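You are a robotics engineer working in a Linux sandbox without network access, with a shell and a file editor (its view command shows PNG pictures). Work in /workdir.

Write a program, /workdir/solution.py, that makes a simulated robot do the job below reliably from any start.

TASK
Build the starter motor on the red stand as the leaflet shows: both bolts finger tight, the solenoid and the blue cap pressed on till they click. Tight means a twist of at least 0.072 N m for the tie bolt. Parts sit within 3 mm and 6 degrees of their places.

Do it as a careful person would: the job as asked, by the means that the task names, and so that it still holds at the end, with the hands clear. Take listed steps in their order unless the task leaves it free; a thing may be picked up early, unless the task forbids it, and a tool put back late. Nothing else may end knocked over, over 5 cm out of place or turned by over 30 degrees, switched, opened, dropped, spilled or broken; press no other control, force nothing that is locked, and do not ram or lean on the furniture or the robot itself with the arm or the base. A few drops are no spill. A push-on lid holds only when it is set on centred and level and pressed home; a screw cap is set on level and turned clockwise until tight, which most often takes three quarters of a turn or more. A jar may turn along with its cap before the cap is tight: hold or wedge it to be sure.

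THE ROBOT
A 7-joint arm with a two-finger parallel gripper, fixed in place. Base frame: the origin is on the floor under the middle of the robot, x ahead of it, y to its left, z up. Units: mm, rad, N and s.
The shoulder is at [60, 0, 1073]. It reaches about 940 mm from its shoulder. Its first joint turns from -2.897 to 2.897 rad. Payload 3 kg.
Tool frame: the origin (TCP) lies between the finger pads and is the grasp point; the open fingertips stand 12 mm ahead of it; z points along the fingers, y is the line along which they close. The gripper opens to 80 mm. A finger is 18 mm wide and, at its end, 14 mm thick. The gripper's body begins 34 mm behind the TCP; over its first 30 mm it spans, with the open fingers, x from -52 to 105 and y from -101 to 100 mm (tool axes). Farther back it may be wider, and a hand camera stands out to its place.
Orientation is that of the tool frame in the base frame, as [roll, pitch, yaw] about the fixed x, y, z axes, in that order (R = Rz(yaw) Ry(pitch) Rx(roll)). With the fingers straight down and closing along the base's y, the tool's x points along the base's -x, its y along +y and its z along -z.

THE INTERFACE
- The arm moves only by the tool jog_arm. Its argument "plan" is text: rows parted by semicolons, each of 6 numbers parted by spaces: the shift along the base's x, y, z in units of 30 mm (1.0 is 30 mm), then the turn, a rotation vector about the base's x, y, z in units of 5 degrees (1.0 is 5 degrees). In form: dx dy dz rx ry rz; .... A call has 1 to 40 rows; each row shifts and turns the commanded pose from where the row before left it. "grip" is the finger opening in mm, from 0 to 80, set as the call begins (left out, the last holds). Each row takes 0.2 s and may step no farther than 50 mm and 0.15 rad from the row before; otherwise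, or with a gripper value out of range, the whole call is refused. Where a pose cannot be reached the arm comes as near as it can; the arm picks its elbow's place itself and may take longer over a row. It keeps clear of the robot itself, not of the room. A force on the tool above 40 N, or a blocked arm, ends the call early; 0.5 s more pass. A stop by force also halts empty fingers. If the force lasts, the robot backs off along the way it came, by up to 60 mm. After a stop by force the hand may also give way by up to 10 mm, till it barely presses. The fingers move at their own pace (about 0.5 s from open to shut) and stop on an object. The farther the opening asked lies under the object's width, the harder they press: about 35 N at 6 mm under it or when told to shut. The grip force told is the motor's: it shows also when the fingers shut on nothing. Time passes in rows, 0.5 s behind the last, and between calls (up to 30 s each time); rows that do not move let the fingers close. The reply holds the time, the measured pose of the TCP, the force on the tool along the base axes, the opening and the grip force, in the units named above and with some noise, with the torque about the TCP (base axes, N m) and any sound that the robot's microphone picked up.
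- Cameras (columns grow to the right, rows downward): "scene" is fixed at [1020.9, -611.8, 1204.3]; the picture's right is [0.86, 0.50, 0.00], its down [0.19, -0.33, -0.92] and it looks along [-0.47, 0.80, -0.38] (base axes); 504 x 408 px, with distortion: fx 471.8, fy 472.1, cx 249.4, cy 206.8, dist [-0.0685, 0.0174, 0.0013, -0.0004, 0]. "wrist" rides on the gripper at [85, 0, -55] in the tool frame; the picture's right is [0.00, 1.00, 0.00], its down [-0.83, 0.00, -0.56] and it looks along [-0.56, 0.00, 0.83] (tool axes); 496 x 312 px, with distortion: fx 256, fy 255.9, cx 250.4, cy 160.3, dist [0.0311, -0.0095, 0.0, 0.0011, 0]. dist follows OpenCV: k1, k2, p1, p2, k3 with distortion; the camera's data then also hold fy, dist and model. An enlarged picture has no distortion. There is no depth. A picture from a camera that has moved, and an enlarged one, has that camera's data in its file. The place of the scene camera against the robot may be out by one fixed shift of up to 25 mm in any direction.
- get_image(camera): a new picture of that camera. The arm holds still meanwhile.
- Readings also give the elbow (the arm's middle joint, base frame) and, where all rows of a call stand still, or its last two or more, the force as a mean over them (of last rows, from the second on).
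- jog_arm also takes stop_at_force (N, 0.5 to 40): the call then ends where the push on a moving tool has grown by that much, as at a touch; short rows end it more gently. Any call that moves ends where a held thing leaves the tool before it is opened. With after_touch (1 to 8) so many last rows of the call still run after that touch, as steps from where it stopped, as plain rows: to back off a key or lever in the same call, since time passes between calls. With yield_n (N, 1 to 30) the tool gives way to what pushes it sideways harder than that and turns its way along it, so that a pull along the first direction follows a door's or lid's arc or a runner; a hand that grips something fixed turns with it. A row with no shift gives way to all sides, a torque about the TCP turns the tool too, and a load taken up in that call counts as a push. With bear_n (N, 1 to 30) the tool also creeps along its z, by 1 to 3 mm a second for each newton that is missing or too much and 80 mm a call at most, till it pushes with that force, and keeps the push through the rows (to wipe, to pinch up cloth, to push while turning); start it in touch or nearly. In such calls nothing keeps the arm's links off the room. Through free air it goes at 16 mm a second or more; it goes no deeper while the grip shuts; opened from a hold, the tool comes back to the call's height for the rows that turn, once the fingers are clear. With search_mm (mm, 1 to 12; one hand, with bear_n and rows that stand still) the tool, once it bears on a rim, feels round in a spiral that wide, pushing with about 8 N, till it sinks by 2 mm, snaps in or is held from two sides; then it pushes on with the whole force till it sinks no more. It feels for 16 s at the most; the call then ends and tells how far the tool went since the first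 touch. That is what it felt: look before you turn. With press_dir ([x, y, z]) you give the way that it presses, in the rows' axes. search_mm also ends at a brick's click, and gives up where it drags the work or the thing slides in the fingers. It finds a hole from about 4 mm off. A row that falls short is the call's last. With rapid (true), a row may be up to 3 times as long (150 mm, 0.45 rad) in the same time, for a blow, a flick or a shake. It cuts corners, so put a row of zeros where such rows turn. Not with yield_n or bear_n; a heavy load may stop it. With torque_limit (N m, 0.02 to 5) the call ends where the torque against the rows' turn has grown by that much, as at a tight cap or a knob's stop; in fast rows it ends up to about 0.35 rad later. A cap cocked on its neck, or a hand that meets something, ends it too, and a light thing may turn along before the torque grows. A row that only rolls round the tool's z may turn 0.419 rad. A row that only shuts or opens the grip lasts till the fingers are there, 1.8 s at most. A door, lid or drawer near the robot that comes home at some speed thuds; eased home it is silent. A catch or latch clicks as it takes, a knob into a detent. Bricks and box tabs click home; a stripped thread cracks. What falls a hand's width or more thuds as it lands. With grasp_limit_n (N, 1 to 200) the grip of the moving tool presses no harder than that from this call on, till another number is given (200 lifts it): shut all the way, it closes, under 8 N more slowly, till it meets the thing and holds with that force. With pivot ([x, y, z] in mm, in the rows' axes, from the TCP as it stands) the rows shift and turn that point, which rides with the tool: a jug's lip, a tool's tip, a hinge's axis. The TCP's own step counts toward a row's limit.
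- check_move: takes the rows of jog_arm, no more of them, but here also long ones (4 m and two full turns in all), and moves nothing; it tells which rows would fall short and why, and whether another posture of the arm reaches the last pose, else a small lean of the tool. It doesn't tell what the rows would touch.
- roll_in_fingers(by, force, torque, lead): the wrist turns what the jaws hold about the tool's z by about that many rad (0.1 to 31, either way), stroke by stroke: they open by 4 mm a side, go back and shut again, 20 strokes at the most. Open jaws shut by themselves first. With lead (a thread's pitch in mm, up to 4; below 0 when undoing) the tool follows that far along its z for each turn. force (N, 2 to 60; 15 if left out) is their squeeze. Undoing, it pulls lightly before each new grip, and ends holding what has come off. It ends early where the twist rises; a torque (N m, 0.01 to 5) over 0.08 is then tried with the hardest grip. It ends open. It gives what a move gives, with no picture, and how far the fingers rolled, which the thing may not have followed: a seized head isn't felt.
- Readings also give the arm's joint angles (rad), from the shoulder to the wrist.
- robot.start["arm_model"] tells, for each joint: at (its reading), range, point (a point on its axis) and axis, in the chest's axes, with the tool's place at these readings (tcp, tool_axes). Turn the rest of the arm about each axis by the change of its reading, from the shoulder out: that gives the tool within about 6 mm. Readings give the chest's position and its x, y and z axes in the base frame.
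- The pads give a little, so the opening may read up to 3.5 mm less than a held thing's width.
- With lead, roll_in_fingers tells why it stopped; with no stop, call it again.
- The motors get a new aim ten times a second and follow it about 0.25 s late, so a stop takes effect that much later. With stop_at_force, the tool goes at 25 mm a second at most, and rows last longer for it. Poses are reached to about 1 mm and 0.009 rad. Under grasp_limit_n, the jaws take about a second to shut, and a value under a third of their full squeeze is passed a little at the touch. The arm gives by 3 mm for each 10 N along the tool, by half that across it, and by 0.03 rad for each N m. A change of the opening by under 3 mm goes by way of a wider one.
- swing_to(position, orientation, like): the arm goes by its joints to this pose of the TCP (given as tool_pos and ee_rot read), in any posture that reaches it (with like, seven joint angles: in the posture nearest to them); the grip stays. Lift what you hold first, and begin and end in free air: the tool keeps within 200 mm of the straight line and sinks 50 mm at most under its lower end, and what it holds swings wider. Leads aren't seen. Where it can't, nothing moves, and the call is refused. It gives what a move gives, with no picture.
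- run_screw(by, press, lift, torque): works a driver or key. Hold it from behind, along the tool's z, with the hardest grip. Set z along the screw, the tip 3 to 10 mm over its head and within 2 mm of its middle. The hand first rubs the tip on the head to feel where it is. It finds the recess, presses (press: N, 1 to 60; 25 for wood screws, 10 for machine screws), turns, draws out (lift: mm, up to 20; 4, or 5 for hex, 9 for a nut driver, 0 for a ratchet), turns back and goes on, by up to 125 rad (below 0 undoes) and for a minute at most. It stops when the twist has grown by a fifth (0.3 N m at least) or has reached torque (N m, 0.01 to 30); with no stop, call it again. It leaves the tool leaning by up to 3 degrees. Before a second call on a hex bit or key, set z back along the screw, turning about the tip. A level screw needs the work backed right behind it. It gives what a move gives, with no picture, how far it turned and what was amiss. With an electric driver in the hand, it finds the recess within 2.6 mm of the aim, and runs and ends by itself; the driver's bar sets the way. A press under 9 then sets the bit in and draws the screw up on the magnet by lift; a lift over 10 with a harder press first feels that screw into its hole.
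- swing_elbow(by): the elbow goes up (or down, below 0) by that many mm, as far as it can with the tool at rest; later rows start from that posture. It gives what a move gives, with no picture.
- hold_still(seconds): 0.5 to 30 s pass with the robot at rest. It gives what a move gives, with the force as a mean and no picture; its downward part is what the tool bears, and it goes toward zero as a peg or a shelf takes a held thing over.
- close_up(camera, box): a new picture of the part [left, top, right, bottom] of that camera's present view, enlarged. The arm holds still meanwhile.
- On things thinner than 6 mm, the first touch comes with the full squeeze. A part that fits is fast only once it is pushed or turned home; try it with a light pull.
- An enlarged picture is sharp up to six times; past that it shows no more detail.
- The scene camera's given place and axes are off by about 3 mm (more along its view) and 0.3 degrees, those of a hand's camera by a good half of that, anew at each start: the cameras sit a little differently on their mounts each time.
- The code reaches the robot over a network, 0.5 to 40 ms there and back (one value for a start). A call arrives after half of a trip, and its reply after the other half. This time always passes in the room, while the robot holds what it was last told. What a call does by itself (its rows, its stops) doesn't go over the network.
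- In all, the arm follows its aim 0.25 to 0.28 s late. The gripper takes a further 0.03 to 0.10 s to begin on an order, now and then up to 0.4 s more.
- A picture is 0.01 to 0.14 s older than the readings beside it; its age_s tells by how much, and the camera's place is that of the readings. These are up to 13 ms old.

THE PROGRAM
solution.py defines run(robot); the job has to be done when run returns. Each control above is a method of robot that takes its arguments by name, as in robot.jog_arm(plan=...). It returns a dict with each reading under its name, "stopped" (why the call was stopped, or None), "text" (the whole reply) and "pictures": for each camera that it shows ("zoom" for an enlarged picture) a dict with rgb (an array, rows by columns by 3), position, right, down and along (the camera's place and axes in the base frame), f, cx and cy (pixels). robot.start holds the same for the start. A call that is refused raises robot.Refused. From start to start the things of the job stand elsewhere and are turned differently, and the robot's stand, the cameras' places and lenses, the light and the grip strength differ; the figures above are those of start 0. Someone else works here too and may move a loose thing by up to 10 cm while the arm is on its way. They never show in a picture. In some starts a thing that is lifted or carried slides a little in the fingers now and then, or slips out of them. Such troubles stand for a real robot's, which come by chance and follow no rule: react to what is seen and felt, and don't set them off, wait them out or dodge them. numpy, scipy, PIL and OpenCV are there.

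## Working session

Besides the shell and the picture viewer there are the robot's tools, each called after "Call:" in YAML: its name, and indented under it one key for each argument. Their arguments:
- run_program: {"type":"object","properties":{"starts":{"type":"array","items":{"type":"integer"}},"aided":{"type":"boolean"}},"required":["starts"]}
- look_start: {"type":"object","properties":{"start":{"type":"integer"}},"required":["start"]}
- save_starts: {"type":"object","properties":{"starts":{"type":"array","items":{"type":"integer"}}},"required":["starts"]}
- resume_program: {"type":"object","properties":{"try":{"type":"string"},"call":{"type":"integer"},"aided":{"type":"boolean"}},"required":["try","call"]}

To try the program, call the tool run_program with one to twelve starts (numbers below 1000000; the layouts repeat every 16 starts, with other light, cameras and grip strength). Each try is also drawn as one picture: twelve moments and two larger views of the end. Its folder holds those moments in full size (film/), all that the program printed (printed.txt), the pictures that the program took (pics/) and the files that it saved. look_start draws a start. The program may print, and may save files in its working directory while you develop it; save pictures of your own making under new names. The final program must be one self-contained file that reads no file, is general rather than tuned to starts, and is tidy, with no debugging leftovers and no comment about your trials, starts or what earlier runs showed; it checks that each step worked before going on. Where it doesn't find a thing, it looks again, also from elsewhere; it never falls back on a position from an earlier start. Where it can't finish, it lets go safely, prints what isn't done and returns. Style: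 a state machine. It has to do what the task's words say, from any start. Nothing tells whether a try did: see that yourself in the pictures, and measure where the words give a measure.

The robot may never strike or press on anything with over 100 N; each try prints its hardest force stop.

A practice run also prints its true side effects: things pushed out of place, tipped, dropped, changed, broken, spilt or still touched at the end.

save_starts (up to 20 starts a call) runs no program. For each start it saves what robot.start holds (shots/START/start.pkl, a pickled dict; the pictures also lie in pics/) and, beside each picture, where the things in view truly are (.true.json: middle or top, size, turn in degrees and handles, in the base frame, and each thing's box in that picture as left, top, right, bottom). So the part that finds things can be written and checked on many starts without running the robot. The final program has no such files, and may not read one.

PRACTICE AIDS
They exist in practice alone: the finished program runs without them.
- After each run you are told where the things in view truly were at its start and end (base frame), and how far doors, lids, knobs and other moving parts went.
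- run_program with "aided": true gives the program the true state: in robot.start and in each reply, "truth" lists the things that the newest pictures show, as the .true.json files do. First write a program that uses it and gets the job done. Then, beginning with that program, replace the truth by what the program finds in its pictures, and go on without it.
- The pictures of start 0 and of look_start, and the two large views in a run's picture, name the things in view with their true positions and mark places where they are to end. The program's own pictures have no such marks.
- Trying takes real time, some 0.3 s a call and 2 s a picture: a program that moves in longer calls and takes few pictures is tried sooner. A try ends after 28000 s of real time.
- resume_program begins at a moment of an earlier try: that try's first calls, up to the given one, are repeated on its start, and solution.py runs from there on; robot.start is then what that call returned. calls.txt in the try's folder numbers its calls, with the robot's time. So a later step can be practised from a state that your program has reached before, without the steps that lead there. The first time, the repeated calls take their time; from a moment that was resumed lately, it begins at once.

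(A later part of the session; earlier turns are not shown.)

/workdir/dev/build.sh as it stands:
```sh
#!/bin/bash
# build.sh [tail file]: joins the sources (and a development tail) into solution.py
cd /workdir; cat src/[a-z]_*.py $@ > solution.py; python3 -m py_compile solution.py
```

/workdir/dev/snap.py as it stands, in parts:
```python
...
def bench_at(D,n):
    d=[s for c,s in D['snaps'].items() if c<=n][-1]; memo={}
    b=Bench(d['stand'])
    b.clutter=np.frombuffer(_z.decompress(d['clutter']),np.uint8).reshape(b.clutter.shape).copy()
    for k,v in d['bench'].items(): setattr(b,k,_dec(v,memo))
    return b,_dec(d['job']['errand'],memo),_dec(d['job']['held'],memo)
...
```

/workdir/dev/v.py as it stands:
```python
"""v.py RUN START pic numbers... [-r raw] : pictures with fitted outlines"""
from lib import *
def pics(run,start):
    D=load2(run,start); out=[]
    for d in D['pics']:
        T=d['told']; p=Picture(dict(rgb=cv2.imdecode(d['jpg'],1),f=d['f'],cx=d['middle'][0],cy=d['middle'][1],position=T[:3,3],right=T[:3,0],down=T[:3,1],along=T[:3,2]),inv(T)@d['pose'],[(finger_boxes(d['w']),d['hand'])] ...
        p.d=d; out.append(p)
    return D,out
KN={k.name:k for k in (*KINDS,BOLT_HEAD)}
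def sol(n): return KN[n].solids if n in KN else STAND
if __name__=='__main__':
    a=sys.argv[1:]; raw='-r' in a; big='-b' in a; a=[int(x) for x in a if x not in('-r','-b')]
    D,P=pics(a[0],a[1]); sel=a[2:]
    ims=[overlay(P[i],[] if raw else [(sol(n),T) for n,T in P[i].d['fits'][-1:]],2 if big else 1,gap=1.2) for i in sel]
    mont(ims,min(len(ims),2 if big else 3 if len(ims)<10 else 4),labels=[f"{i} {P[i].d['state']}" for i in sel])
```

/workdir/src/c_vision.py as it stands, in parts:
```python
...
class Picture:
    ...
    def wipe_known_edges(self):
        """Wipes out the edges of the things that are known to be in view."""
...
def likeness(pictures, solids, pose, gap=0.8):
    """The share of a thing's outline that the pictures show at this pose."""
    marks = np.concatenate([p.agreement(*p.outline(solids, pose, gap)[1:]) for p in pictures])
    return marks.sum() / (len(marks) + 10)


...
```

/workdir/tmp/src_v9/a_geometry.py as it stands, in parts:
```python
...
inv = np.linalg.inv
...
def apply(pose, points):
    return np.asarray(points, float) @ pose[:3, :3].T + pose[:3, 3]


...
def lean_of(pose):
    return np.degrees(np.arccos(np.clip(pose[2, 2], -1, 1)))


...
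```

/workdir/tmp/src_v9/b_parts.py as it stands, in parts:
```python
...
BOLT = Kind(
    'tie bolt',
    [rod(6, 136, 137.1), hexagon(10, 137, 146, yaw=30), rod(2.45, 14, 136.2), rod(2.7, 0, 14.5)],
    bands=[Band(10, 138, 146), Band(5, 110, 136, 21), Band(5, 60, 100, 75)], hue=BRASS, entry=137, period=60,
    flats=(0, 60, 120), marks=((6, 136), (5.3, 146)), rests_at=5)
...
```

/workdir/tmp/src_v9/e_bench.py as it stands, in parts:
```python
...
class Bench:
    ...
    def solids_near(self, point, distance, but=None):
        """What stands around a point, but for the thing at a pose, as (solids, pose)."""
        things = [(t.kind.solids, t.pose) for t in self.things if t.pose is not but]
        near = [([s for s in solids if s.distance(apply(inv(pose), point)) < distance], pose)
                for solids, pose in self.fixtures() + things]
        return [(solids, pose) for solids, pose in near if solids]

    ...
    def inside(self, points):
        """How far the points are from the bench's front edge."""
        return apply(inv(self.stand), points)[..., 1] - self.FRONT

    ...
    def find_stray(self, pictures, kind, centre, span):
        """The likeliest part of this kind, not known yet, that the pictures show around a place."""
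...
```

```bash
cd /workdir; sed -n 215,360p src/c_vision.py; sed -n 195,240p src/e_bench.py
```

```text
def best_of(scored):
    return max(scored, key=lambda option: option[0])


def search(pictures, solids, pose, span, yaws=(0,), axes=LEVEL, gap=1.5):
    """The best pose on a grid of shifts and of turns about the thing's own axis."""
    return best_of(best_shift(pictures, solids, pose @ turn('z', yaw), span, axes, gap) for yaw in yaws)[1]


def find_near(pictures, kind, pose, span, gap=0.8):
    """The part of this kind that stands within span of the pose, however it is turned."""
    yaws = kind.yaws
    angular = kind.period and not kind.keyed and gap < 1
    body = kind.solids[:1] if kind.keyed else kind.solids[:2]
    pose = search(pictures, body, pose, span, yaws[::2] if angular else (0,), gap=2 * gap)
    if span > 5:
        pose = search(pictures, body, pose, span / 5, gap=2 * gap)
    if kind.keyed or angular:
        pose = search(pictures[:2], kind.solids, pose, 0.6 * (gap < 1), yaws[::1 + (gap > 1)], gap=3 * gap)
    pose = fit(pictures, kind.solids, pose, (2, 2, 0, 0, 0, kind.spin), gap, (0.7, 0.4, 0.25))
    return Thing(kind, pose, likeness(pictures, kind.solids, pose, gap))


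def refit(pictures, kind, pose, span=1.6, yaws=()):
    """The part of this kind that stands about where the pose says, turned by one of the yaws, or else anyhow."""
    part = Thing(kind, search(pictures, kind.solids, pose, span, yaws or kind.yaws))
    lean = 0.01 * (kind is not BOLT_HEAD)
    part.pose = fit(pictures, kind.solids, part.pose, (1, 1, 1, lean, lean, kind.spin), about=part.neck)
    part.score = likeness(pictures, kind.solids, part.pose)
    return part


def likeliest(things):
    return max(things, key=lambda thing: thing.score)


class Matcher:
    """Tells how well a picture shows an outline, to within some slack, at many places at once."""
    BORDER = 120

    def __init__(self, picture, slack):
        self.picture, self.slack, self.cell = picture, slack, picture.scale * slack / 1.5
        shown = np.maximum(2 * picture.edges @ COMPASS - norm(picture.edges, axis=2, keepdims=True), 0) ** 2
        shown = cv2.dilate(shown.astype(np.float32), np.ones((round(1.5 * self.cell) | 1,) * 2))
        shown = cv2.resize(cv2.GaussianBlur(shown, (0, 0), 0.7 * self.cell), None, fx=1 / self.cell, fy=1 / self.cell)
        self.size = np.array(shown.shape[1::-1])
        self.shown = np.pad(np.moveaxis(shown, 2, 0), [(0,), (self.BORDER,), (self.BORDER,)])

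    def scores(self, solids, attitudes, places):
        """For each attitude of the solids: their scores at all the places."""
        picture, centre = self.picture, places.mean(0)
        cells = np.clip((picture.project(places) + 0.5) / self.cell - 0.5, -20, self.size + 20)
        first = np.floor(cells.min(0)).astype(int)
        windows = sliding_window_view(self.shown, (cells - first).max(0).astype(int)[::-1] + 2, (1, 2))
        for attitude in attitudes:
            _, pixels, normals = picture.outline(solids, shift(*centre) @ attitude, max(self.slack, 1.2), whole=True)
            corners = ((pixels - picture.project(centre)) / self.cell).round().astype(int) + first + self.BORDER
            columns, rows = np.clip(corners, 0, np.array(windows.shape[2:0:-1]) - 1).T
            total = windows[(doubled(normals) @ COMPASS).argmax(1), rows, columns].sum(0)
            yield sample(total, cells - first) / (len(rows) + 1)


def leanings(most, step):
    """Turns that lean an upright axis by up to so much, all round."""
    for lean in np.linspace(0, most, 2 * round(most / 2 / step) + 1):
        for yaw in np.linspace(0, 360, max(1, round(360 * np.sin(np.radians(lean)) / step)), False):
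            yield turn('z', yaw) @ turn('y', lean)


def cube(centre, span, gap):
    return centre + np.mgrid[-span:span:gap, -span:span:gap, -span:span:gap].reshape(3, -1).T


def best_matches(matchers, kind, turns, places):
    """For each turn of a part: the part with its middle at the place that suits best. The best come first."""
    attitudes = [turned @ shift(z=-kind.height / 2) for turned in turns]
    body, found = kind.solids[:1] if kind.keyed else kind.solids, []
    for attitude, *scores in zip(attitudes, *(matcher.scores(body, attitudes, places) for matcher in matchers)):
        found.append(Thing(kind, shift(*places[sum(scores).argmax()]) @ attitude, sum(scores).max()))
    return sorted(found, key=lambda thing: -thing.score)


def find_fallen(pictures, kind, places, possible):
    """The likeliest poses of a part that has its middle near one of the places, however it lies or leans."""
    step, rough, fine = np.clip(700 / kind.size, 9, 20), [], []
    matchers = [Matcher(picture, kind.slack) for picture in pictures]
    for thing in best_matches(matchers, kind, leanings(90 if kind.reversible else 180, step), places):
        if len(rough) < 10 and possible(thing) and not any(
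                norm(thing.middle - other.middle) < kind.size / 8 and lean_of(inv(other.pose) @ thing.pose) < 1.8 * step
                for other in rough):
            rough.append(thing)
    matchers = [Matcher(picture, kind.slack / 3) for picture in pictures]
    for thing in rough:
        turns = [shift(*-thing.pose[:3, 3]) @ thing.pose @ turned for turned in leanings(1.1 * step, step / 3.3)]
        near = cube(thing.middle, 1.7 * kind.slack, kind.slack / 4)
        fine += itertools.islice(filter(possible, best_matches(matchers, kind, turns, near)), 1)
    swing = min(0.15, 8 / kind.height)
    for thing in sorted(fine, key=lambda thing: -thing.score)[:4]:
        pose = search(pictures, kind.solids, thing.pose, 1.5, kind.yaws, gap=2)
        pose = fit(pictures, kind.solids, pose, (3, 3, 3, swing, swing, 2 * kind.spin), 1.2,
                   about=pose @ shift(z=kind.height / 2))
        yield Thing(kind, pose, least_likeness(pictures, kind.solids, pose))


def brass_spots(pictures, bench_hue):
    """Places at which two of the pictures show brass, no larger than a bolt's head."""
    rays = []
    for picture in pictures:
        brass = np.clip((picture.hues - bench_hue) @ (-0.5, 1), 0, 0.4)
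        size = 3.5 * picture.scale
        spots = cv2.GaussianBlur(brass, (0, 0), size) - 1.5 * cv2.GaussianBlur(brass, (0, 0), 3 * size)
        rays.append([(picture.eye, unit(picture.on_level(pixel, 0) - picture.eye))
                     for value, pixel in peaks(spots, 4, int(4 * size)) if value > 0.02])
    for first, second in itertools.combinations(rays, 2):
        for (eye, ray), (other_eye, other_ray) in itertools.product(first, second):
            near, far = np.linalg.lstsq(np.c_[ray, -other_ray], other_eye - eye, rcond=None)[0]
            ends = eye + near * ray, other_eye + far * other_ray
            if norm(ends[0] - ends[1]) < 6 and ends[0][2] > BENCH_HEIGHT - 10:
                yield np.mean(ends, 0)


def bolt_at(pictures, head, relief):
    """The bolt whose head is at this place, whichever way it points."""
    yaws, leans = np.radians(np.mgrid[0:360:1.5, 0:170:1.5])
    axes = np.dstack([np.cos(yaws) * np.sin(leans), np.sin(yaws) * np.sin(leans), np.cos(leans)])
    shafts, scores = head - axes[:, :, None] * np.arange(12, 142, 8)[:, None], 0
    for picture in pictures:
        pixels = picture.project(shafts)
        normals = unit(pixels[:, :, -1:] - pixels[:, :, :1])[..., ::-1] * (1, -1)
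        aside = normals * picture.scale_at(shafts)[..., None] * BOLT.solids[2].radius
        for side in (pixels - aside, pixels + aside):
            scores = scores + (picture.agreement(side, normals, picture.scale_at(head)) * picture.holds(side)).mean(2)
    borne = (relief.gap(shafts, 0).min(2) < 12) & (shafts[:, :, -1, 2] > relief.floor - 3)
    found = []
    for lean, yaw in [(0, 0), *(cell for _, cell in peaks((scores + 1) * borne, 4, 3))]:
        frame = shift(*head) @ turn('z', 1.5 * yaw) @ turn('y', 1.5 * lean)
        pose = search(pictures, BOLT.solids, frame @ shift(z=-141), 1.5, BOLT.yaws[::3])
        pose = fit(pictures, BOLT.solids, pose, (1, 1, 1, 0.02, 0.02, 0.1), 1.2, (1.5, 1, 0.7, 0.4), frame)
        found.append(Thing(BOLT, pose, likeness(pictures, BOLT.solids, pose)))
    return likeliest(found)


def find_in_hand(pictures, part, hand):
    """The pose of a part in the fingers, in which it may have spun, slid down, swung or cocked."""
                    and self.has_room_for(guess) and self.hue_fits(views, guess)):
                doubtful.append(find_near(views, kind, pose, 4, 1.5))
                admit(doubtful[-1], 0.62)
        for thing in sorted(doubtful, key=lambda thing: -thing.score):
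            admit(thing, 0.28)

    def find_changes(self, pictures, earlier_pictures, kind):
        """Leads to a lost part: the places at which the pictures show something new of its size."""
        relief, total, count = self.relief(), 0, 0.5
        places = apply(self.stand, np.mgrid[slice(*self.X_RANGE, 5), -235:330:5, 5:260:10].reshape(3, -1).T)
        places = places[(relief.gap(places, 0) > 0) & (relief.gap(places, 4) < kind.size / 2)]
        places = places[Relief(self.chart, self.clutter, []).height_at(places) < 30]
        things = [hull for thing in self.things for hull in thing.hulls()]
        for picture, earlier in zip(pictures, earlier_pictures):
            (fingers, hand), blur = picture.screens[0], picture.scale * kind.size / 4
            fingers = [apply(hand, finger.hulls()[0] * (1.2, 0.92, 1.1)) for finger in fingers]
            picture.keep_new_edges(earlier, self.height, things + fingers)
            news = cv2.GaussianBlur(norm(picture.edges, axis=2), (0, 0), blur)
            if kind is not BOLT:    # a lone straight edge counts for little
                news -= 0.7 * norm(cv2.GaussianBlur(picture.edges, (0, 0), blur), axis=2)
            pixels = picture.project(places)
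            total, count = total + blur * sample(news, pixels) * picture.holds(pixels), count + picture.holds(pixels)
        scores = total / count
        for _ in range(3):
            place = places[scores.argmax()]
            yield Thing(kind, shift(*place) @ shift(z=-kind.height / 2), scores.max())
            scores[norm((places - place)[:, :2], axis=1) < 25 + kind.size / 2] = 0

    def find_stray(self, pictures, kind, centre, span):
        """The likeliest part of this kind, not known yet, that the pictures show around a place."""
        relief = self.relief()
        if kind is BOLT:
            heads = [head for head in brass_spots(pictures, self.hue) if not self.solids_near(head, 1)]
            found = [bolt_at(pictures, head, relief) for head in heads[:6]]
        else:
            places = cube(centre, span, 0.8 * kind.slack)
            margin = next(margin for margin in relief.MARGINS if margin > kind.size / 4)
            borne = (relief.gap(places, margin) < kind.size / 2) & (places[:, 2] > self.height)
            found = find_fallen(pictures, kind, np.vstack([places[borne], centre]), partial(self.bears, relief))
        stray = likeliest([Thing(kind, shift(*centre)), *found])
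        if kind.reversible and lean_of(stray.pose) > 90:
            stray.pose = stray.pose @ shift(z=kind.height) @ turn('x', 180)
        return stray

    def find_clutter(self, pictures):
        """Takes whatever else covers the back of the bench for an obstacle.
```

```bash
cd /workdir; ls runs | tail -5; cat dev/w.sh; cat dev/resume.py; cat dev/t_log.py; dev/w.sh 45 174 0 9999 | cut -c1-200 | head -90
```

```text
043_start175
043_start176
043_start177
044_start174
045_start174
#!/bin/bash
# w.sh RUN START FROM TO [all]: the log between two calls
python3 - "$@" <<'P'
import sys,re
run,st,a,b=map(int,sys.argv[1:5]); n=0; full=len(sys.argv)>5
for l in open(f'/workdir/runs/{run:03d}_start{st}/log.txt'):
    l=l.rstrip(); m=re.search(r'call=(\d+)|#(\d+)',l)
    if m: n=int(m[1] or m[2])
    if not a<=n<=b: continue
    if l.strip().startswith('#') and not full and not re.search('stopped|search|leant|heard|roll_in',l): continue
    if 'call=' in l and not full and not re.match('LOCATE|INSPECT|LOSE|SCAN|CHECK|TIGHT|RUN',l): continue
    l=re.sub(r' cpu=.*| t=\S+| g=\S+|jog_arm |stops so far[^|]*\|?|\{\} ','',l).replace('the tool went since the first touch','went').replace('it sank and bears again, or is held from two sides','SANK').replace('stopped in row','row')
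    l=re.sub(r'\{[^}]*search[^}]*\}','SEARCH',l); l=re.sub(r"\{'stop_at_force': (\d+)\}",r'F\1',l); l=re.sub(r'(-?\d+\.\d)\d(?=[ \]])(?! stand)(?! of)',r'\1',l) if 'see' in l else l
    print(l.strip()[:200])
P
"""resume.py RUN START CALL [state] [stopstate stepsleft]: builds solution.py that goes on from that snapshot"""
import sys,pickle,zlib,base64,subprocess,glob
run,start,call=map(int,sys.argv[1:4]); st=sys.argv[4] if len(sys.argv)>4 and sys.argv[4]!='-' else None
D=pickle.load(open(glob.glob(f'/workdir/runs/{run:03d}_start{start}*/log.pkl')[0],'rb')); d=D['snaps'][call]; d['outlooks']=D['outlooks']
subprocess.run('/workdir/dev/build.sh dev/t_log.py',shell=True)
s=open('/workdir/solution.py').read()
s=s.replace('RESUME = None',f'RESUME = ({call},{base64.b64encode(zlib.compress(pickle.dumps(d)))!r},{st!r})')
if len(sys.argv)>5: s=s.replace('STOP_AT = None',f'STOP_AT = ({sys.argv[5]!r},{sys.argv[6]})')
open('/workdir/solution.py','w').write(s); print(d['state'],d['steps'])


# ======== development tail: logging, snapshots, resuming
import pickle as _pk, time as _t, traceback as _tb, base64 as _b64, zlib as _z, re as _re
RESUME = None
STOP_AT = None
def _six(T): return ' '.join(f'{v:.2f}' for v in np.r_[T[:3,3],np.degrees(Rotation.from_matrix(T[:3,:3]).as_euler('xyz'))])
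class _Log:
    n=0; pic=0; state=''; job=None; f=None; snaps={}; pics=[]; truth=None
def _say(*a):
    print(*a,file=_Log.f,flush=True)
class _Proxy:
    def __init__(s,r): s._r=r; s.start=r.start; s.Refused=r.Refused
    def __getattr__(s,name):
        fn=getattr(s._r,name)
        def call(**k):
            _Log.n+=1
            r=fn(**k)
            if r.get('truth'): _Log.truth=r['truth']
            if 'tool_pos' in r and name not in('get_image',) and (_Log.state not in('survey','calibrate','find_stand','scan') or r['stopped']):
                kk={a:b for a,b in k.items() if a!='plan'}
                extra=[l for l in r['text'].split('\n') if not _re.match(r'(time_s|tool_pos|ee_rot|ft_force|wrist_torque|gripper_width|grip_force|joint angles|joints allow|mean force|elbow|chest|$)',l)]
                _say(f"    #{_Log.n} {name} {k.get('plan','').count(';')+1} {kk} t={r['time_s']} p={r['tool_pos']} F={r['ft_force']} w={r['gripper_width']} g={r['grip_force']}",' | '.join(extra).replace('the force on the tool changed by as much as was asked; the commanded pose now lies on the row\'s line, as far along as the tool got','TOUCH').replace('the commanded pose is now the measured one','RESET')[:600])
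            return r
        return call
_like=likeness
def likeness(pictures,solids,pose,gap=0.8):
    v=_like(pictures,solids,pose,gap); j=_Log.job
    if _Log.state not in('survey','find_stand') and gap<1.4:
        for p in pictures:
            if not hasattr(p,'num'):
                p.num=len(_Log.pics); _Log.pics.append(dict(jpg=cv2.imencode('.png',p.rgb)[1],f=p.f,middle=p.middle,pose=p.pose,told=p.told,hand=p.screens[0][1] if p.screens else None,w=getattr(p,'w',80),state=_Log.state,n=_Log.n,fits=[]))
            _Log.pics[p.num]['fits'].append((next((k.name for k in (*KINDS,BOLT_HEAD) if k.solids is solids),'stand'),pose))
        if _Log.state not in('examine','run_down'): _say(f'  see {[p.num for p in pictures]} {v:.2f} stand[{_six(inv(j.bench.stand)@pose)}]', f'grip[{_six(inv(j.arm.pose)@pose@j.errand.grip)}]' if j.held is not None else '')
    return v
_ll=least_likeness
def least_likeness(pictures,solids,pose):
    likeness(pictures,solids,pose); return _ll(pictures,solids,pose)
_lk=likeliest
def likeliest(things):
    things=list(things); t=_lk(things); j=_Log.job
    _say(f'  best {len(_Log.pics)-1} {t.score:.2f} stand[{_six(inv(j.bench.stand)@t.pose)}] lean {lean_of(t.pose):.0f} of',' '.join(f'{x.score:.2f}/{lean_of(x.pose):.0f}' for x in sorted(things,key=lambda x:-x.score)[1:6])); return t
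_shoot=HandCamera.shoot
def _sh(s,*a,**k):
    p=_shoot(s,*a,**k); p.w=s.arm.opening; return p
HandCamera.shoot=_sh
def _pack(p): return dict(jpg=cv2.imencode('.jpg',p.rgb,[1,90])[1].tobytes(),f=p.f,middle=p.middle,pose=p.pose,told=p.told,hand=p.screens[0][1])
def _unpack(d):
    T=d['told']; return Picture(dict(rgb=cv2.imdecode(np.frombuffer(d['jpg'],np.uint8),1),f=d['f'],cx=d['middle'][0],cy=d['middle'][1],position=T[:3,3],right=T[:3,0],down=T[:3,1],along=T[:3,2]),inv(T)@d['pose'],[(finger_boxes(80),d['hand'])])
_fs=Bench.find_changes; _Log.scans=[]
def _fs2(s,ps,es,k):
    for p,e in zip(ps,es): _Log.scans.append((_Log.n,_pack(p),[id(o.picture) for o in _Log.job.outlooks].index(id(e)),k.name))
    return _fs(s,ps,es,k)
Bench.find_changes=_fs2
_ft=find_tip
def find_tip(pictures,held):
    r=_ft(pictures,held)
    _Log.tips.append((_Log.n,[dict(rgb=p.rgb,f=p.f,middle=p.middle,pose=p.pose) for p in pictures],held,r)); _say(f'  tip moved {(r-held)[:3,3].round(2)}'); return r
_Log.tips=[]
_note=Arm.note
def _nt(s,reply,*a,**k):
    aim=s.aim; r=_note(s,reply,*a,**k)
    if aim is not None: _Log.errs.append((_Log.n,_Log.state,bool(r),aim,s.pose,s.aim,reply.get('elbow'),reply.get('joint angles')))
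    return r
Arm.note=_nt; _Log.errs=[]
_again=Job.again
def _ag(s,state,why,most):
    if 'too often' not in why: _say('  AGAIN',why)
    return _again(s,state,why,most)
Job.again=_ag
def _enc(o):
    if isinstance(o,Kind): return ('K',o.name)
    if isinstance(o,Thing): return ('T',id(o),{k:_enc(v) for k,v in vars(o).items()})
    if isinstance(o,Errand): return ('G',{k:_enc(v) for k,v in vars(o).items()})
    if isinstance(o,Band): return ('B',dict(vars(o)))
    if isinstance(o,Prism): return ('P',o.corners,o.foot,o.top)
    if isinstance(o,list): return [_enc(x) for x in o]
    return o.copy() if isinstance(o,np.ndarray) else o
def _dec(o,memo):
    if isinstance(o,list): return [_dec(x,memo) for x in o]
    if isinstance(o,tuple) and isinstance(o[0],str):
        if o[0]=='K': return next(k for k in KINDS if k.name==o[1])
        if o[0]=='T': return memo.setdefault(o[1],Thing(**{k:_dec(v,memo) for k,v in o[2].items() if k!='eye'}))
        if o[0]=='G': return Errand(**{k:_dec(v,memo) for k,v in o[1].items()})
        if o[0]=='B': return Band(**o[1])
        if o[0]=='P': return Prism(*o[1:])
    return o
def _snap(j):
    b=j.bench
    return dict(state=_Log.state,steps=len(j.steps),aim=j.arm.aim,mount=j.camera.mount,stand=b.stand,
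        bench={k:_enc(v) for k,v in vars(b).items() if k not in('chart','stand','clutter')},clutter=_z.compress(b.clutter.tobytes()),job={k:_enc(getattr(j,k)) for k in('errand','held','source')})
def _wrap(name):
    fn=getattr(Job,name)
    def state(s):
        _Log.state=name
        if s.bench and name!='scan': _Log.snaps[_Log.n]=_snap(s)
        _say(f'{name.upper()} {s.step.kind.name if s.steps else ""} call={_Log.n} cpu={_t.process_time():.0f} real={_t.time()-_Log.t0:.0f}')
        if STOP_AT and STOP_AT==(name,len(s.steps)): return None
        e=s.errand
        if name=='approach': _say(f'  {e.part.kind.name} cost {e.cost:.1f} tilt {180-lean_of(e.grip):.0f} lean {180-lean_of(e.part.pose@e.grip):.0f}>{180-lean_of(e.place@e.grip):.0f} partlean {lean_of(e.part.pose):.0f}>{lean_of(e.place):.0f} w{e.band.width} z{e.grip[2,3]:.0f} open {e.opening} skew {lean_of(e.skew):.0f},{e.skew[1,3]:.0f} {"" if e.final else "PARK"}')
        if name=='rake': _say(f'  STROKE {e.part.kind.name} cost {e.cost:.1f} drags {e.drags} lean {180-lean_of(e.part.pose@e.grip):.0f} by {(inv(s.bench.stand)@(e.place-e.part.pose))[:2,3].round()}')
        r=fn(s)
        if name=='scan' and s.leads: _say('  leads',[(round(float(t.score),2),apply(inv(s.bench.stand),t.middle).round().astype(int).tolist(),round(lean_of(t.pose))) for t in sorted(s.leads,key=lambda t:-t.score)[:5]])
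        if name=='survey': _say('  found',len(s.bench.loose),[(t.kind.name[:9],round(float(t.score),2)) for t in s.bench.loose if 0<t.score<0.5])
        return r
    setattr(Job,name,state)
_names=list(vars(Job)); 
for _n in _names[_names.index('find_stand'):_names.index('let_go')+1]:
    if getattr(Job,_n).__code__.co_argcount==1 and _n not in('holds','clicked'): _wrap(_n)
def run(robot):
    _Log.f=open('log.txt','w'); _Log.t0=_t.time()
    try:
        if RESUME: _Log.n=RESUME[0]
        j=_Log.job=Job(_Proxy(robot)); first='find_stand'
        if RESUME:
            d=_pk.loads(_z.decompress(_b64.b64decode(RESUME[1]))); memo={}
            j.steps=j.steps[-d['steps']:]; j.arm.aim=d['aim']; j.arm.samples=6; j.camera.mount=d['mount']; j.bench=Bench(d['stand']); first=RESUME[2] or d['state']
            j.bench.clutter=np.frombuffer(_z.decompress(d['clutter']),np.uint8).reshape(j.bench.clutter.shape).copy()
            j.outlooks=[Outlook(h,t,_unpack(p)) for h,t,p in d['outlooks']]
            for k,v in d['bench'].items(): setattr(j.bench,k,_dec(v,memo))
            for k,v in d['job'].items(): setattr(j,k,_dec(v,memo))
        j.run(getattr(j,first))
    except Exception:
        print(_tb.format_exc()[-900:]); _say(_tb.format_exc())
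    _say(f'END left={len(_Log.job.steps)} call={_Log.n} cpu={_t.process_time():.0f} real={_t.time()-_Log.t0:.0f}')
    _pk.dump(dict(snaps=_Log.snaps,pics=_Log.pics,errs=_Log.errs,outlooks=[(o.hand,o.target,_pack(o.picture)) for o in _Log.job.outlooks],scans=_Log.scans,tips=_Log.tips),open('log.pkl','wb'))
INSPECT tie bolt call=407
see [0, 1] 0.63 stand[0.0 37.0 67.4 -0.0 0.0 81.9]
AGAIN the part does not sit right
LOCATE tie bolt call=411
see [2] 0.61 stand[0.1 37.0 67.4 -0.0 0.0 139.1]
see [2] 0.61 stand[0.0 37.0 67.4 0.0 -0.0 139.7]
tie bolt cost 29.3 tilt 0 lean 0>0 partlean 0>0 w10 z150 open 24.0 skew 0,0 PARK
see [3] 0.57 stand[-0.1 37.1 67.3 0.0 -0.1 140.4]
#422 26 t=982.0 p=[668.1, 85.1, 979.5] F=[0.3, -0.3, 0.2] w=0.0 row 5: the held thing left the tool; RESET
LOSE tie bolt call=422
best 3 99.00 stand[-0.12 37.14 67.39 0.02 -0.13 140.40] lean 0 of 1.50/0
AGAIN the part was lost
best 3 99.00 stand[-0.12 37.14 67.39 0.02 -0.13 140.40] lean 0 of 1.50/0
best 5 0.36 stand[-7.19 38.83 68.11 1.97 2.19 28.56] lean 3 of 0.35/3 0.34/3 0.34/3
best 5 0.25 stand[75.91 173.22 151.66 173.02 36.99 -132.74] lean 142 of 0.23/75 0.23/80 0.21/81
best 5 0.30 stand[-94.20 368.29 6.06 14.38 58.94 -31.23] lean 60 of 0.29/64 0.25/81 0.23/79
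best 5 0.36 stand[-7.19 38.83 68.11 1.97 2.19 28.56] lean 3 of 0.30/60 0.25/142 0.00/0
best 7 0.33 stand[-1.96 32.20 70.71 0.64 1.41 82.58] lean 2 of 0.31/1 0.31/2 0.24/8
best 7 0.14 stand[-3.37 29.60 60.52 2.55 3.58 97.18] lean 4 of 0.13/6 0.09/10 0.07/9
best 7 0.04 stand[1.53 41.01 158.96 4.05 10.90 88.49] lean 12 of 0.03/13 0.01/11 0.01/21
best 7 -0.02 stand[1.15 40.43 155.52 6.19 11.95 94.32] lean 13 of -0.04/21 -0.04/15 -0.05/13
best 7 0.27 stand[-2.02 31.76 74.07 0.49 1.14 88.56] lean 1 of 0.27/1 0.27/1 0.18/27
best 7 0.12 stand[-8.48 20.22 59.32 2.84 8.52 79.11] lean 9 of 0.08/11 0.06/11 0.05/21
best 7 0.33 stand[-1.96 32.20 70.71 0.64 1.41 82.58] lean 2 of 0.27/1 0.14/4 0.12/9 0.04/12 0.00/0
best 7 1.50 stand[-183.06 64.49 5.00 -0.00 -0.00 -140.99] lean 0 of
best 7 0.00 stand[-183.06 64.49 78.00 0.00 0.00 89.98] lean 0 of
SCAN tie bolt call=436
leads [(99.0, [0, 37, 140], 0), (1.59, [-10, 10, 245], 0), (1.5, [-183, 64, 78], 0), (0.88, [-15, 110, 55], 0), (0.53, [75, 60, 15], 0)]
best 7 1.59 stand[-10.00 10.00 172.00 0.00 0.00 89.98] lean 0 of
best 9 0.33 stand[96.50 54.96 102.13 16.71 40.70 -145.36] lean 43 of 0.32/39 0.30/34 0.28/30
best 9 0.33 stand[96.50 54.96 102.13 16.71 40.70 -145.36] lean 43 of 0.00/0
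best 11 0.10 stand[-16.53 19.74 64.62 1.60 8.87 54.17] lean 9 of 0.10/5 0.09/18 0.09/14
best 11 0.22 stand[2.30 28.76 71.49 1.89 2.41 144.57] lean 3 of 0.21/3 0.20/3 0.18/10
best 11 0.11 stand[0.31 23.94 63.33 1.32 4.35 113.27] lean 5 of 0.10/13 0.10/18 0.09/9
best 11 0.16 stand[25.24 78.73 84.66 9.52 18.82 -93.89] lean 21 of 0.15/3 0.12/3 0.08/10
best 11 0.10 stand[-0.53 23.94 63.53 2.04 4.21 117.07] lean 5 of 0.10/9 0.09/18 0.09/14
best 11 0.27 stand[2.73 28.05 70.07 2.48 1.98 154.19] lean 3 of 0.27/3 0.21/12 0.18/16
best 11 0.27 stand[2.73 28.05 70.07 2.48 1.98 154.19] lean 3 of 0.22/3 0.16/21 0.11/5 0.10/9 0.10/5
SCAN tie bolt call=456
leads [(99.0, [0, 37, 140], 0), (1.89, [-30, 120, 45], 0), (1.88, [-5, 5, 255], 0), (1.59, [-10, 10, 245], 0), (1.5, [-183, 64, 78], 0)]
best 11 1.89 stand[-30.00 120.00 -28.00 0.00 0.00 89.98] lean 0 of
best 13 0.21 stand[7.76 36.64 62.17 0.74 1.40 -162.74] lean 2 of 0.21/33 0.21/1 0.21/2
best 13 0.19 stand[10.17 37.20 66.81 0.67 4.18 -178.88] lean 4 of 0.18/4 0.17/6 0.15/30
best 13 0.09 stand[41.39 44.94 75.14 0.06 19.51 -166.69] lean 20 of 0.09/42 0.06/37 0.04/33
best 13 0.22 stand[-46.75 -24.55 80.56 20.77 26.21 91.56] lean 33 of 0.13/3 0.10/20 0.06/33
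best 13 0.28 stand[4.47 37.85 62.77 2.16 1.53 -109.43] lean 3 of 0.28/4 0.27/3 0.26/3
best 13 0.28 stand[4.47 37.85 62.77 2.16 1.53 -109.43] lean 3 of 0.22/33 0.21/2 0.19/4 0.09/20 0.00/0
best 15 0.08 stand[3.80 42.90 135.82 8.40 6.54 130.44] lean 11 of 0.07/12 0.07/12 0.04/14
best 15 0.32 stand[2.58 36.16 69.58 -0.40 1.00 142.16] lean 1 of 0.31/1 0.30/1 0.29/1
best 15 0.14 stand[1.77 40.36 61.48 -0.29 -0.17 117.42] lean 0 of 0.14/0 0.13/0 0.12/0
best 15 0.22 stand[4.52 40.48 64.33 1.49 2.15 -99.50] lean 3 of 0.21/3 0.07/39 0.05/33
best 15 0.27 stand[6.71 35.80 65.70 1.36 2.47 -168.62] lean 3 of 0.27/3 0.26/3 0.10/30
best 15 0.28 stand[5.11 40.94 66.79 1.94 1.80 -100.17] lean 3 of 0.25/2 0.25/3 0.24/3
best 15 0.32 stand[2.58 36.16 69.58 -0.40 1.00 142.16] lean 1 of 0.28/3 0.27/3 0.22/3 0.14/0 0.08/11
SCAN tie bolt call=475
leads [(99.0, [0, 37, 140], 0), (1.89, [-30, 120, 45], 0), (1.88, [-5, 5, 255], 0), (1.59, [-10, 10, 245], 0), (1.5, [-183, 64, 78], 0)]
SCAN tie bolt call=486
leads [(99.0, [0, 37, 140], 0), (1.89, [-30, 120, 45], 0), (1.88, [-5, 5, 255], 0), (1.59, [-10, 10, 245], 0), (1.5, [-183, 64, 78], 0)]
SCAN tie bolt call=496
leads [(99.0, [0, 37, 140], 0), (1.89, [-30, 120, 45], 0), (1.88, [-5, 5, 255], 0), (1.59, [-10, 10, 245], 0), (1.5, [-183, 64, 78], 0)]
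SCAN tie bolt call=507
leads [(99.0, [0, 37, 140], 0), (1.89, [-30, 120, 45], 0), (1.88, [-5, 5, 255], 0), (1.59, [-10, 10, 245], 0), (1.5, [-183, 64, 78], 0)]
SCAN tie bolt call=517
leads [(99.0, [0, 37, 140], 0), (1.89, [-30, 120, 45], 0), (1.88, [-5, 5, 255], 0), (1.59, [-10, 10, 245], 0), (1.5, [-183, 64, 78], 0)]
SCAN tie bolt call=528
leads [(99.0, [0, 37, 140], 0), (1.89, [-30, 120, 45], 0), (1.88, [-5, 5, 255], 0), (1.59, [-10, 10, 245], 0), (1.5, [-183, 64, 78], 0)]
SCAN tie bolt call=538
leads [(99.0, [0, 37, 140], 0), (1.89, [-30, 120, 45], 0), (1.88, [-5, 5, 255], 0), (1.59, [-10, 10, 245], 0), (1.5, [-183, 64, 78], 0)]
best 15 1.15 stand[-300.00 95.00 -68.00 0.00 0.00 89.98] lean 0 of 1.09/0 1.06/0 0.99/0 0.96/0 0.94/0
best 17 0.20 stand[-365.51 56.72 156.11 113.52 70.43 116.63] lean 98 of 0.19/103 0.15/19 0.12/18
best 17 0.16 stand[-289.88 74.82 28.84 -0.13 27.03 -7.60] lean 27 of 0.15/37 0.15/129 0.15/42
best 17 0.20 stand[-346.78 44.11 208.36 120.63 32.06 119.40] lean 116 of 0.18/109 0.11/18 0.10/20
best 17 0.20 stand[-365.51 56.72 156.11 113.52 70.43 116.63] lean 98 of 0.20/116 0.16/27 0.00/0
best 19 0.21 stand[-260.94 99.51 20.47 14.08 13.55 3.08] lean 19 of 0.14/25 0.13/39 0.09/135
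best 19 0.28 stand[-268.53 114.14 30.04 -0.27 26.88 -49.90] lean 27 of 0.20/31 0.20/39 0.20/35
best 19 0.28 stand[-268.53 114.14 30.04 -0.27 26.88 -49.90] lean 27 of 0.21/19 0.00/0
best 19 1.09 stand[205.00 225.00 32.00 0.00 0.00 89.98] lean 0 of 1.06/0 0.99/0 0.96/0 0.94/0 0.89/0
best 21 0.30 stand[378.21 282.36 168.85 65.40 60.57 -128.20] lean 78 of 0.28/82 0.27/85 0.26/72
best 21 0.22 stand[372.83 281.61 170.62 83.28 62.85 -120.03] lean 87 of 0.22/91 0.21/95 0.21/99
best 21 0.30 stand[378.21 282.36 168.85 65.40 60.57 -128.20] lean 78 of 0.22/87 0.00/0
best 23 0.18 stand[377.16 274.89 175.17 75.13 52.34 -121.32] lean 81 of 0.18/78 0.17/84 0.17/75
best 23 0.13 stand[363.10 267.35 183.45 143.66 74.98 -77.84] lean 102 of 0.13/95 0.13/99 0.12/91
best 23 0.15 stand[233.90 334.51 58.14 1.01 6.15 -94.46] lean 6 of 0.14/81 0.14/77 0.13/84
best 23 0.13 stand[375.56 282.56 170.33 109.52 81.03 -100.62] lean 93 of 0.11/89 0.10/15 0.09/130
best 23 0.20 stand[378.61 274.93 174.03 75.29 52.47 -121.30] lean 81 of 0.19/78 0.18/84 0.17/75
best 23 0.15 stand[356.46 321.11 164.81 62.85 32.86 -96.80] lean 67 of 0.15/63 0.15/66 0.15/61
best 23 0.20 stand[378.61 274.93 174.03 75.29 52.47 -121.30] lean 81 of 0.18/81 0.15/67 0.15/6 0.13/102 0.13/93
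best 23 1.06 stand[-315.00 70.00 -18.00 0.00 0.00 89.98] lean 0 of 0.96/0 0.94/0 0.89/0 0.88/0 0.81/0
best 25 0.27 stand[-299.65 99.86 22.19 28.97 19.55 36.59] lean 34 of 0.27/40 0.23/28 0.20/115
best 25 0.27 stand[-299.65 99.86 22.19 28.97 19.55 36.59] lean 34 of 0.00/0Traceback (most recent call last):
  File "<stdin>", line 11, in <module>
BrokenPipeError: [Errno 32] Broken pipe
```

```bash
cd /workdir/dev; cat f2.py; cat snap.py | head -40; grep -c "" /dev/null; for f in ../runs/0[34]*/log.txt; do n=$(grep -c "^LOSE tie bolt" $f); [ $n -gt 0 ] && echo $f $n; done
```

```text
"""f2.py RUNS: accepted finds of strays: score, hue miss, overlap"""
from v import *
from snap import bench_at
import re
def overlap(b,t):
    fl=apply(t.pose,t.kind.flesh[::1+len(t.kind.flesh)//500]); S=b.solids_near(t.middle,t.kind.size/2)
    return min(np.any([np.zeros(len(fl),bool)]+[s.contains(apply(inv(T),fl+(0,0,l))) for ss,T in S for s in ss],0).mean() for l in (0,3))
def miss(b,P,t):
    body=t.kind.solids[0]; pts=np.vstack([circle(0.85*r,z) for r,z in body.section if r>body.radius/2])
    return min(norm(np.median(sample(p.hues,p.project(apply(t.pose,pts))),0)-b.hue-t.kind.hue) for p in P)/(0.14+0.2*norm(t.kind.hue)**2)
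rows=defaultdict(list)
for run in map(int,sys.argv[1:]):
  for f in sorted(glob.glob(f'/workdir/runs/{run:03d}_start*/log.txt')):
    st=int(re.search(r'start(\d+)',f)[1]); txt=open(f).read()
    M=re.findall(r'best (\d+) (0\.\d+) stand\[([^\]]*)\] lean (\d+)[^\n]*\n(?:CHOOSE|RECHECK|INSPECT)[^\n]*call=(\d+)',txt)
    if not M: continue
    try: D,P=pics(run,st)
    except Exception: continue
    for i,s,v,lean,n in M:
        b,e,_=bench_at(D,int(n)-1); v=np.array(v.split(),float); T=shift(*v[:3]); T[:3,:3]=Rotation.from_euler('xyz',v[3:],degrees=True).as_matrix()
        t=Thing(KN[e.part.kind.name],b.stand@T); i=int(i); m,o=miss(b,P[i-1:i+1],t),overlap(b,t)
        rows[t.kind.name].append(f'{s[1:]}/h{m:.1f}'+(f'/o{o:.2f}' if o>0.02 else '')+(f'({run}/{st}#{i},l{lean})' if float(s)<0.4 or m>1.3 or o>0.1 else ''))
for k,v in rows.items(): print(k,' '.join(sorted(v)))
from lib import *
import zlib as _z
_src=open('t_log.py').read()
exec("def _enc"+_src.split("def _enc")[1].split("def _snap")[0])
exec("def _unpack"+_src.split("def _unpack")[1].split("_fs=")[0])
def bench_at(D,n):
    d=[s for c,s in D['snaps'].items() if c<=n][-1]; memo={}
    b=Bench(d['stand'])
    b.clutter=np.frombuffer(_z.decompress(d['clutter']),np.uint8).reshape(b.clutter.shape).copy()
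    for k,v in d['bench'].items(): setattr(b,k,_dec(v,memo))
    return b,_dec(d['job']['errand'],memo),_dec(d['job']['held'],memo)
def outlook_pics(D): return [_unpack(p) for h,t,p in D['outlooks']]
unpack=_unpack
0
../runs/030_start73/log.txt 3
../runs/033_start104/log.txt 1
../runs/035_start98/log.txt 1
../runs/037_start120/log.txt 1
../runs/037_start125/log.txt 1
../runs/041_start150/log.txt 3
../runs/043_start171/log.txt 1
../runs/043_start174/log.txt 8
../runs/045_start174/log.txt 1
```

```bash
cd /workdir/dev; cat > r6.py <<'E'
"""bolt finds with and without wiping"""
from v import *
from snap import bench_at
for run,st in [tuple(map(int,a.split('/'))) for a in sys.argv[1:]]:
    try: D,P=pics(run,st)
    except Exception as e: print(run,st,'no'); continue
    idx=[i for i,p in enumerate(P) if p.d['state']=='examine' and any(k=='tie bolt' for k,_ in p.d['fits'])]
    pairs=[idx[i:i+2] for i in range(0,len(idx),2)][:12]
    for S in pairs:
        b,e,_=bench_at(D,P[S[0]].d['n']-1); ps=[P[i] for i in S]
        c=ps[0].pose[:3,3]+ps[0].pose[:3,2]*273
        for p in ps: p.screens+=b.solids_near(c,130)
        out=[]
        for w in (0,1):
            if w:
                for p in ps: p.wipe_known_edges()
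                out.append(f'(same wiped {likeness(ps,BOLT.solids,t.pose):.2f})')
            t=b.find_stray(ps,BOLT,c,40)
            out.append(f'{t.score:.2f} head {apply(inv(b.stand)@t.pose,(0,0,141)).round()} lean {lean_of(t.pose):.0f} in {b.inside(t.middle)}')
        print(run,st,S,' | '.join(out),flush=True)
E
sed -n 119,132p ../src/e_bench.py
(timeout 500 python3 r6.py 45/174 43/171 37/120 37/125 35/98 33/104 > ../tmp/r6a.txt 2>&1 &) ; timeout 500 python3 r6.py 43/174 41/150 30/73 > ../tmp/r6b.txt 2>&1; sleep 20; cat ../tmp/r6a.txt ../tmp/r6b.txt
```

```text
        return pose if likeness(pictures, solids, pose) > 0.8 * likeness(pictures, solids, thing.pose) else thing.pose

    def inside(self, points):
        """How far the points are from the bench's front edge."""
        return apply(inv(self.stand), points)[..., 1] - self.FRONT

    def crowding(self, relief, point):
        """How hemmed in a place is: the mean height of its horizon, and more where it is far out."""
        radii = np.arange(15, 220, 8)
        around = np.array([circle(radius, 0) for radius in radii]) + (*point[:2], self.height)
        horizon = np.degrees(np.arctan2(-relief.gap(around, 7), radii[:, None])).max(0).mean()
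        beyond = max(norm((point - SHOULDER)[:2]) - 700, 0) / 8 + max(70 - self.inside(point), 0)
        return horizon + beyond

45 174 [4, 5] 0.51 head [  0.  37. 209.] lean 4 in 277.4521771902587 | (same wiped 0.33) | 0.34 head [  0.  37. 209.] lean 3 in 277.69682036495124
45 174 [6, 7] 0.40 head [ -1.  39. 202.] lean 6 in 271.56224094039396 | (same wiped 0.21) | 0.33 head [  0.  38. 212.] lean 0 in 277.6371367494605
45 174 [8, 9] 0.44 head [  1.  38. 205.] lean 22 in 287.25341974891523 | (same wiped 0.27) | 0.33 head [  1.  38. 205.] lean 43 in 286.31709771967405
45 174 [10, 11] 0.41 head [ -0.  36. 211.] lean 0 in 276.0533716048973 | (same wiped 0.33) | 0.33 head [ -0.  36. 211.] lean 0 in 276.0533716048973
45 174 [12, 13] 0.41 head [ -2.  36. 204.] lean 2 in 276.8357342964488 | (same wiped 0.23) | 0.23 head [  0.  37. 199.] lean 0 in 276.84713866897255
45 174 [14, 15] 0.41 head [ -1.  38. 203.] lean 4 in 273.11520039077095 | (same wiped 0.25) | 0.32 head [  1.  37. 213.] lean 0 in 277.0604849453156
45 174 [16, 17] 0.33 head [-226.   69.  154.] lean 0 in 309.11053908583676 | (same wiped 0.20) | 0.24 head [-227.   68.  137.] lean 98 in 302.3778700781745
45 174 [18, 19] 0.00 head [-293.   25.  298.] lean 0 in 264.91257802272366 | (same wiped 0.00) | 0.00 head [-293.   25.  298.] lean 0 in 264.91257802272366
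45 174 [20, 21] 0.30 head [246. 321. 198.] lean 78 in 542.5961379505849 | (same wiped 0.30) | 0.30 head [246. 321. 198.] lean 78 in 542.5961379505849
45 174 [22, 23] 0.20 head [267. 336. 230.] lean 165 in 558.3386587426078 | (same wiped 0.20) | 0.20 head [267. 336. 230.] lean 165 in 558.3386587426078
45 174 [24, 25] 0.37 head [-226.   69.  138.] lean 0 in 309.00305288184484 | (same wiped 0.12) | 0.27 head [-226.   70.  138.] lean 34 in 324.20738123269564
45 174 [26, 27] 0.33 head [-230.   71.  153.] lean 1 in 310.8439219634888 | (same wiped 0.26) | 0.27 head [-229.   70.  153.] lean 6 in 303.1217779820196
43 171 [81, 82] 0.43 head [-233.   69.  141.] lean 0 in 308.76604383911774 | (same wiped 0.43) | 0.43 head [-233.   69.  141.] lean 0 in 308.76604383911774
43 171 [83, 84] 0.57 head [-232.   68.  144.] lean 0 in 307.77069517594225 | (same wiped 0.57) | 0.57 head [-232.   68.  144.] lean 0 in 307.77069517594225
37 120 [89, 90] 0.71 head [  14. -152.    8.] lean 87 in 116.01013230497057 | (same wiped 0.71) | 0.71 head [  14. -152.    8.] lean 87 in 116.01013230497057
37 120 [91, 92] 0.64 head [  13. -152.    6.] lean 87 in 114.05812889150832 | (same wiped 0.64) | 0.64 head [  13. -152.    6.] lean 87 in 114.05812889150832
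37 125 [85, 86] 0.50 head [  0.  37. 209.] lean 0 in 277.0042947976618 | (same wiped 0.05) | 0.18 head [ -0.  36. 209.] lean 17 in 277.16389240121725
37 125 [87, 88] 0.00 head [-25.   2. 296.] lean 0 in 241.8754539563904 | (same wiped -0.05) | 0.00 head [-25.   2. 296.] lean 0 in 241.8754539563904
35 98 [81, 82] 0.45 head [-227.   69.  143.] lean 0 in 309.0336373477933 | (same wiped 0.45) | 0.45 head [-227.   69.  143.] lean 0 in 309.0336373477933
35 98 [83, 84] 0.57 head [-227.   68.  145.] lean 4 in 303.3745396094582 | (same wiped 0.57) | 0.57 head [-227.   68.  145.] lean 4 in 303.3745396094582
33 104 [134, 135] 0.46 head [-227.   70.  142.] lean 0 in 309.67313364744405 | (same wiped 0.46) | 0.46 head [-227.   70.  142.] lean 0 in 309.67313364744405
33 104 [136, 137] 0.62 head [-227.   69.  145.] lean 3 in 305.9516979222252 | (same wiped 0.60) | 0.60 head [-227.   69.  145.] lean 3 in 305.9516979222252
43 174 [83, 84] 0.55 head [  1.  37. 206.] lean 0 in 277.301760372771 | (same wiped 0.28) | 0.31 head [  2.  38. 206.] lean 25 in 289.83459954038597
43 174 [85, 86] 0.62 head [  0.  37. 208.] lean 0 in 276.9957333054899 | (same wiped 0.53) | 0.53 head [  0.  37. 208.] lean 0 in 276.94791384481573
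43 174 [94, 95] 0.58 head [  1.  37. 206.] lean 5 in 274.8507973974977 | (same wiped 0.22) | 0.29 head [  1.  38. 206.] lean 29 in 289.00002190406667
43 174 [96, 97] 0.59 head [  0.  37. 209.] lean 0 in 276.91711815930034 | (same wiped 0.52) | 0.52 head [  0.  37. 209.] lean 3 in 274.18582699820035
43 174 [100, 101] 0.58 head [  1.  37. 204.] lean 5 in 275.3739795841875 | (same wiped 0.15) | 0.28 head [  0.  38. 204.] lean 37 in 289.3374807049879
43 174 [102, 103] 0.54 head [  0.  37. 210.] lean 0 in 276.7984898342993 | (same wiped 0.43) | 0.43 head [  0.  37. 210.] lean 0 in 276.7984898342993
43 174 [104, 105] 0.51 head [  0.  37. 209.] lean 4 in 277.97965624412336 | (same wiped 0.33) | 0.35 head [ -1.  37. 209.] lean 33 in 288.43028767981707
43 174 [106, 107] 0.42 head [  1.  37. 212.] lean 0 in 277.4066080318637 | (same wiped 0.37) | 0.37 head [  0.  36. 212.] lean 0 in 276.6185861362469
43 174 [108, 109] 0.42 head [  1.  37. 207.] lean 0 in 277.35042224352514 | (same wiped 0.11) | 0.32 head [ -0.  38. 207.] lean 31 in 287.21571108626586
43 174 [110, 111] 0.48 head [  0.  37. 211.] lean 0 in 276.9384021266245 | (same wiped 0.40) | 0.43 head [  0.  38. 210.] lean 4 in 273.3671965380297
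43 174 [112, 113] 0.38 head [ -1.  36. 207.] lean 8 in 270.2347496203615 | (same wiped 0.22) | 0.27 head [  3.  38. 214.] lean 21 in 289.26384292603643
43 174 [114, 115] 0.41 head [ -0.  37. 212.] lean 3 in 273.7200194086281 | (same wiped 0.36) | 0.36 head [  0.  37. 212.] lean 0 in 277.01055412004484
41 150 [64, 65] 0.54 head [-93. 167.   1.] lean 88 in 361.21289563150117 | (same wiped 0.54) | 0.54 head [-93. 167.   1.] lean 88 in 361.21289563150117
41 150 [66, 67] 0.69 head [-93. 165.   7.] lean 87 in 358.53962648707363 | (same wiped 0.69) | 0.69 head [-93. 165.   7.] lean 87 in 358.53962648707363
41 150 [82, 83] 0.67 head [-64. -80.   5.] lean 87 in 91.83028250267319 | (same wiped 0.67) | 0.67 head [-64. -80.   5.] lean 87 in 91.83028250267319
41 150 [84, 85] 0.64 head [-65. -80.   8.] lean 91 in 91.93972208167997 | (same wiped 0.63) | 0.63 head [-65. -80.   8.] lean 91 in 91.93972208167997
41 150 [89, 90] 0.68 head [-168. -206.    6.] lean 87 in 98.93473957474328 | (same wiped 0.68) | 0.68 head [-168. -206.    6.] lean 87 in 98.93473957474328
41 150 [91, 92] 0.64 head [-167. -206.    8.] lean 87 in 98.97268250759419 | (same wiped 0.64) | 0.64 head [-167. -206.    8.] lean 87 in 98.97268250759419
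30 73 [72, 73] 0.09 head [ 27.  36. 482.] lean 0 in 276.0355077332357 | (same wiped 0.09) | 0.09 head [ 27.  36. 482.] lean 0 in 276.0355077332357
30 73 [74, 75] 0.00 head [  5. -13. 462.] lean 0 in 226.91098131433648 | (same wiped 0.09) | 0.00 head [  5. -13. 462.] lean 0 in 226.91098131433648
30 73 [76, 77] 0.57 head [136. 159.   9.] lean 85 in 428.61899908851194 | (same wiped 0.57) | 0.57 head [136. 159.   9.] lean 85 in 428.61899908851194
30 73 [80, 81] 0.45 head [-228.   71.  142.] lean 3 in 307.364583049791 | (same wiped 0.45) | 0.45 head [-228.   71.  142.] lean 3 in 307.364583049791
30 73 [82, 92] 0.00 head [-208.   19.  263.] lean 0 in 258.5866502228142 | (same wiped 0.00) | 0.00 head [-208.   19.  263.] lean 0 in 258.5866502228142
30 73 [93, 94] 0.59 head [279.  87.   8.] lean 90 in 358.8781626362278 | (same wiped 0.59) | 0.59 head [279.  87.   8.] lean 90 in 358.8781626362278
```

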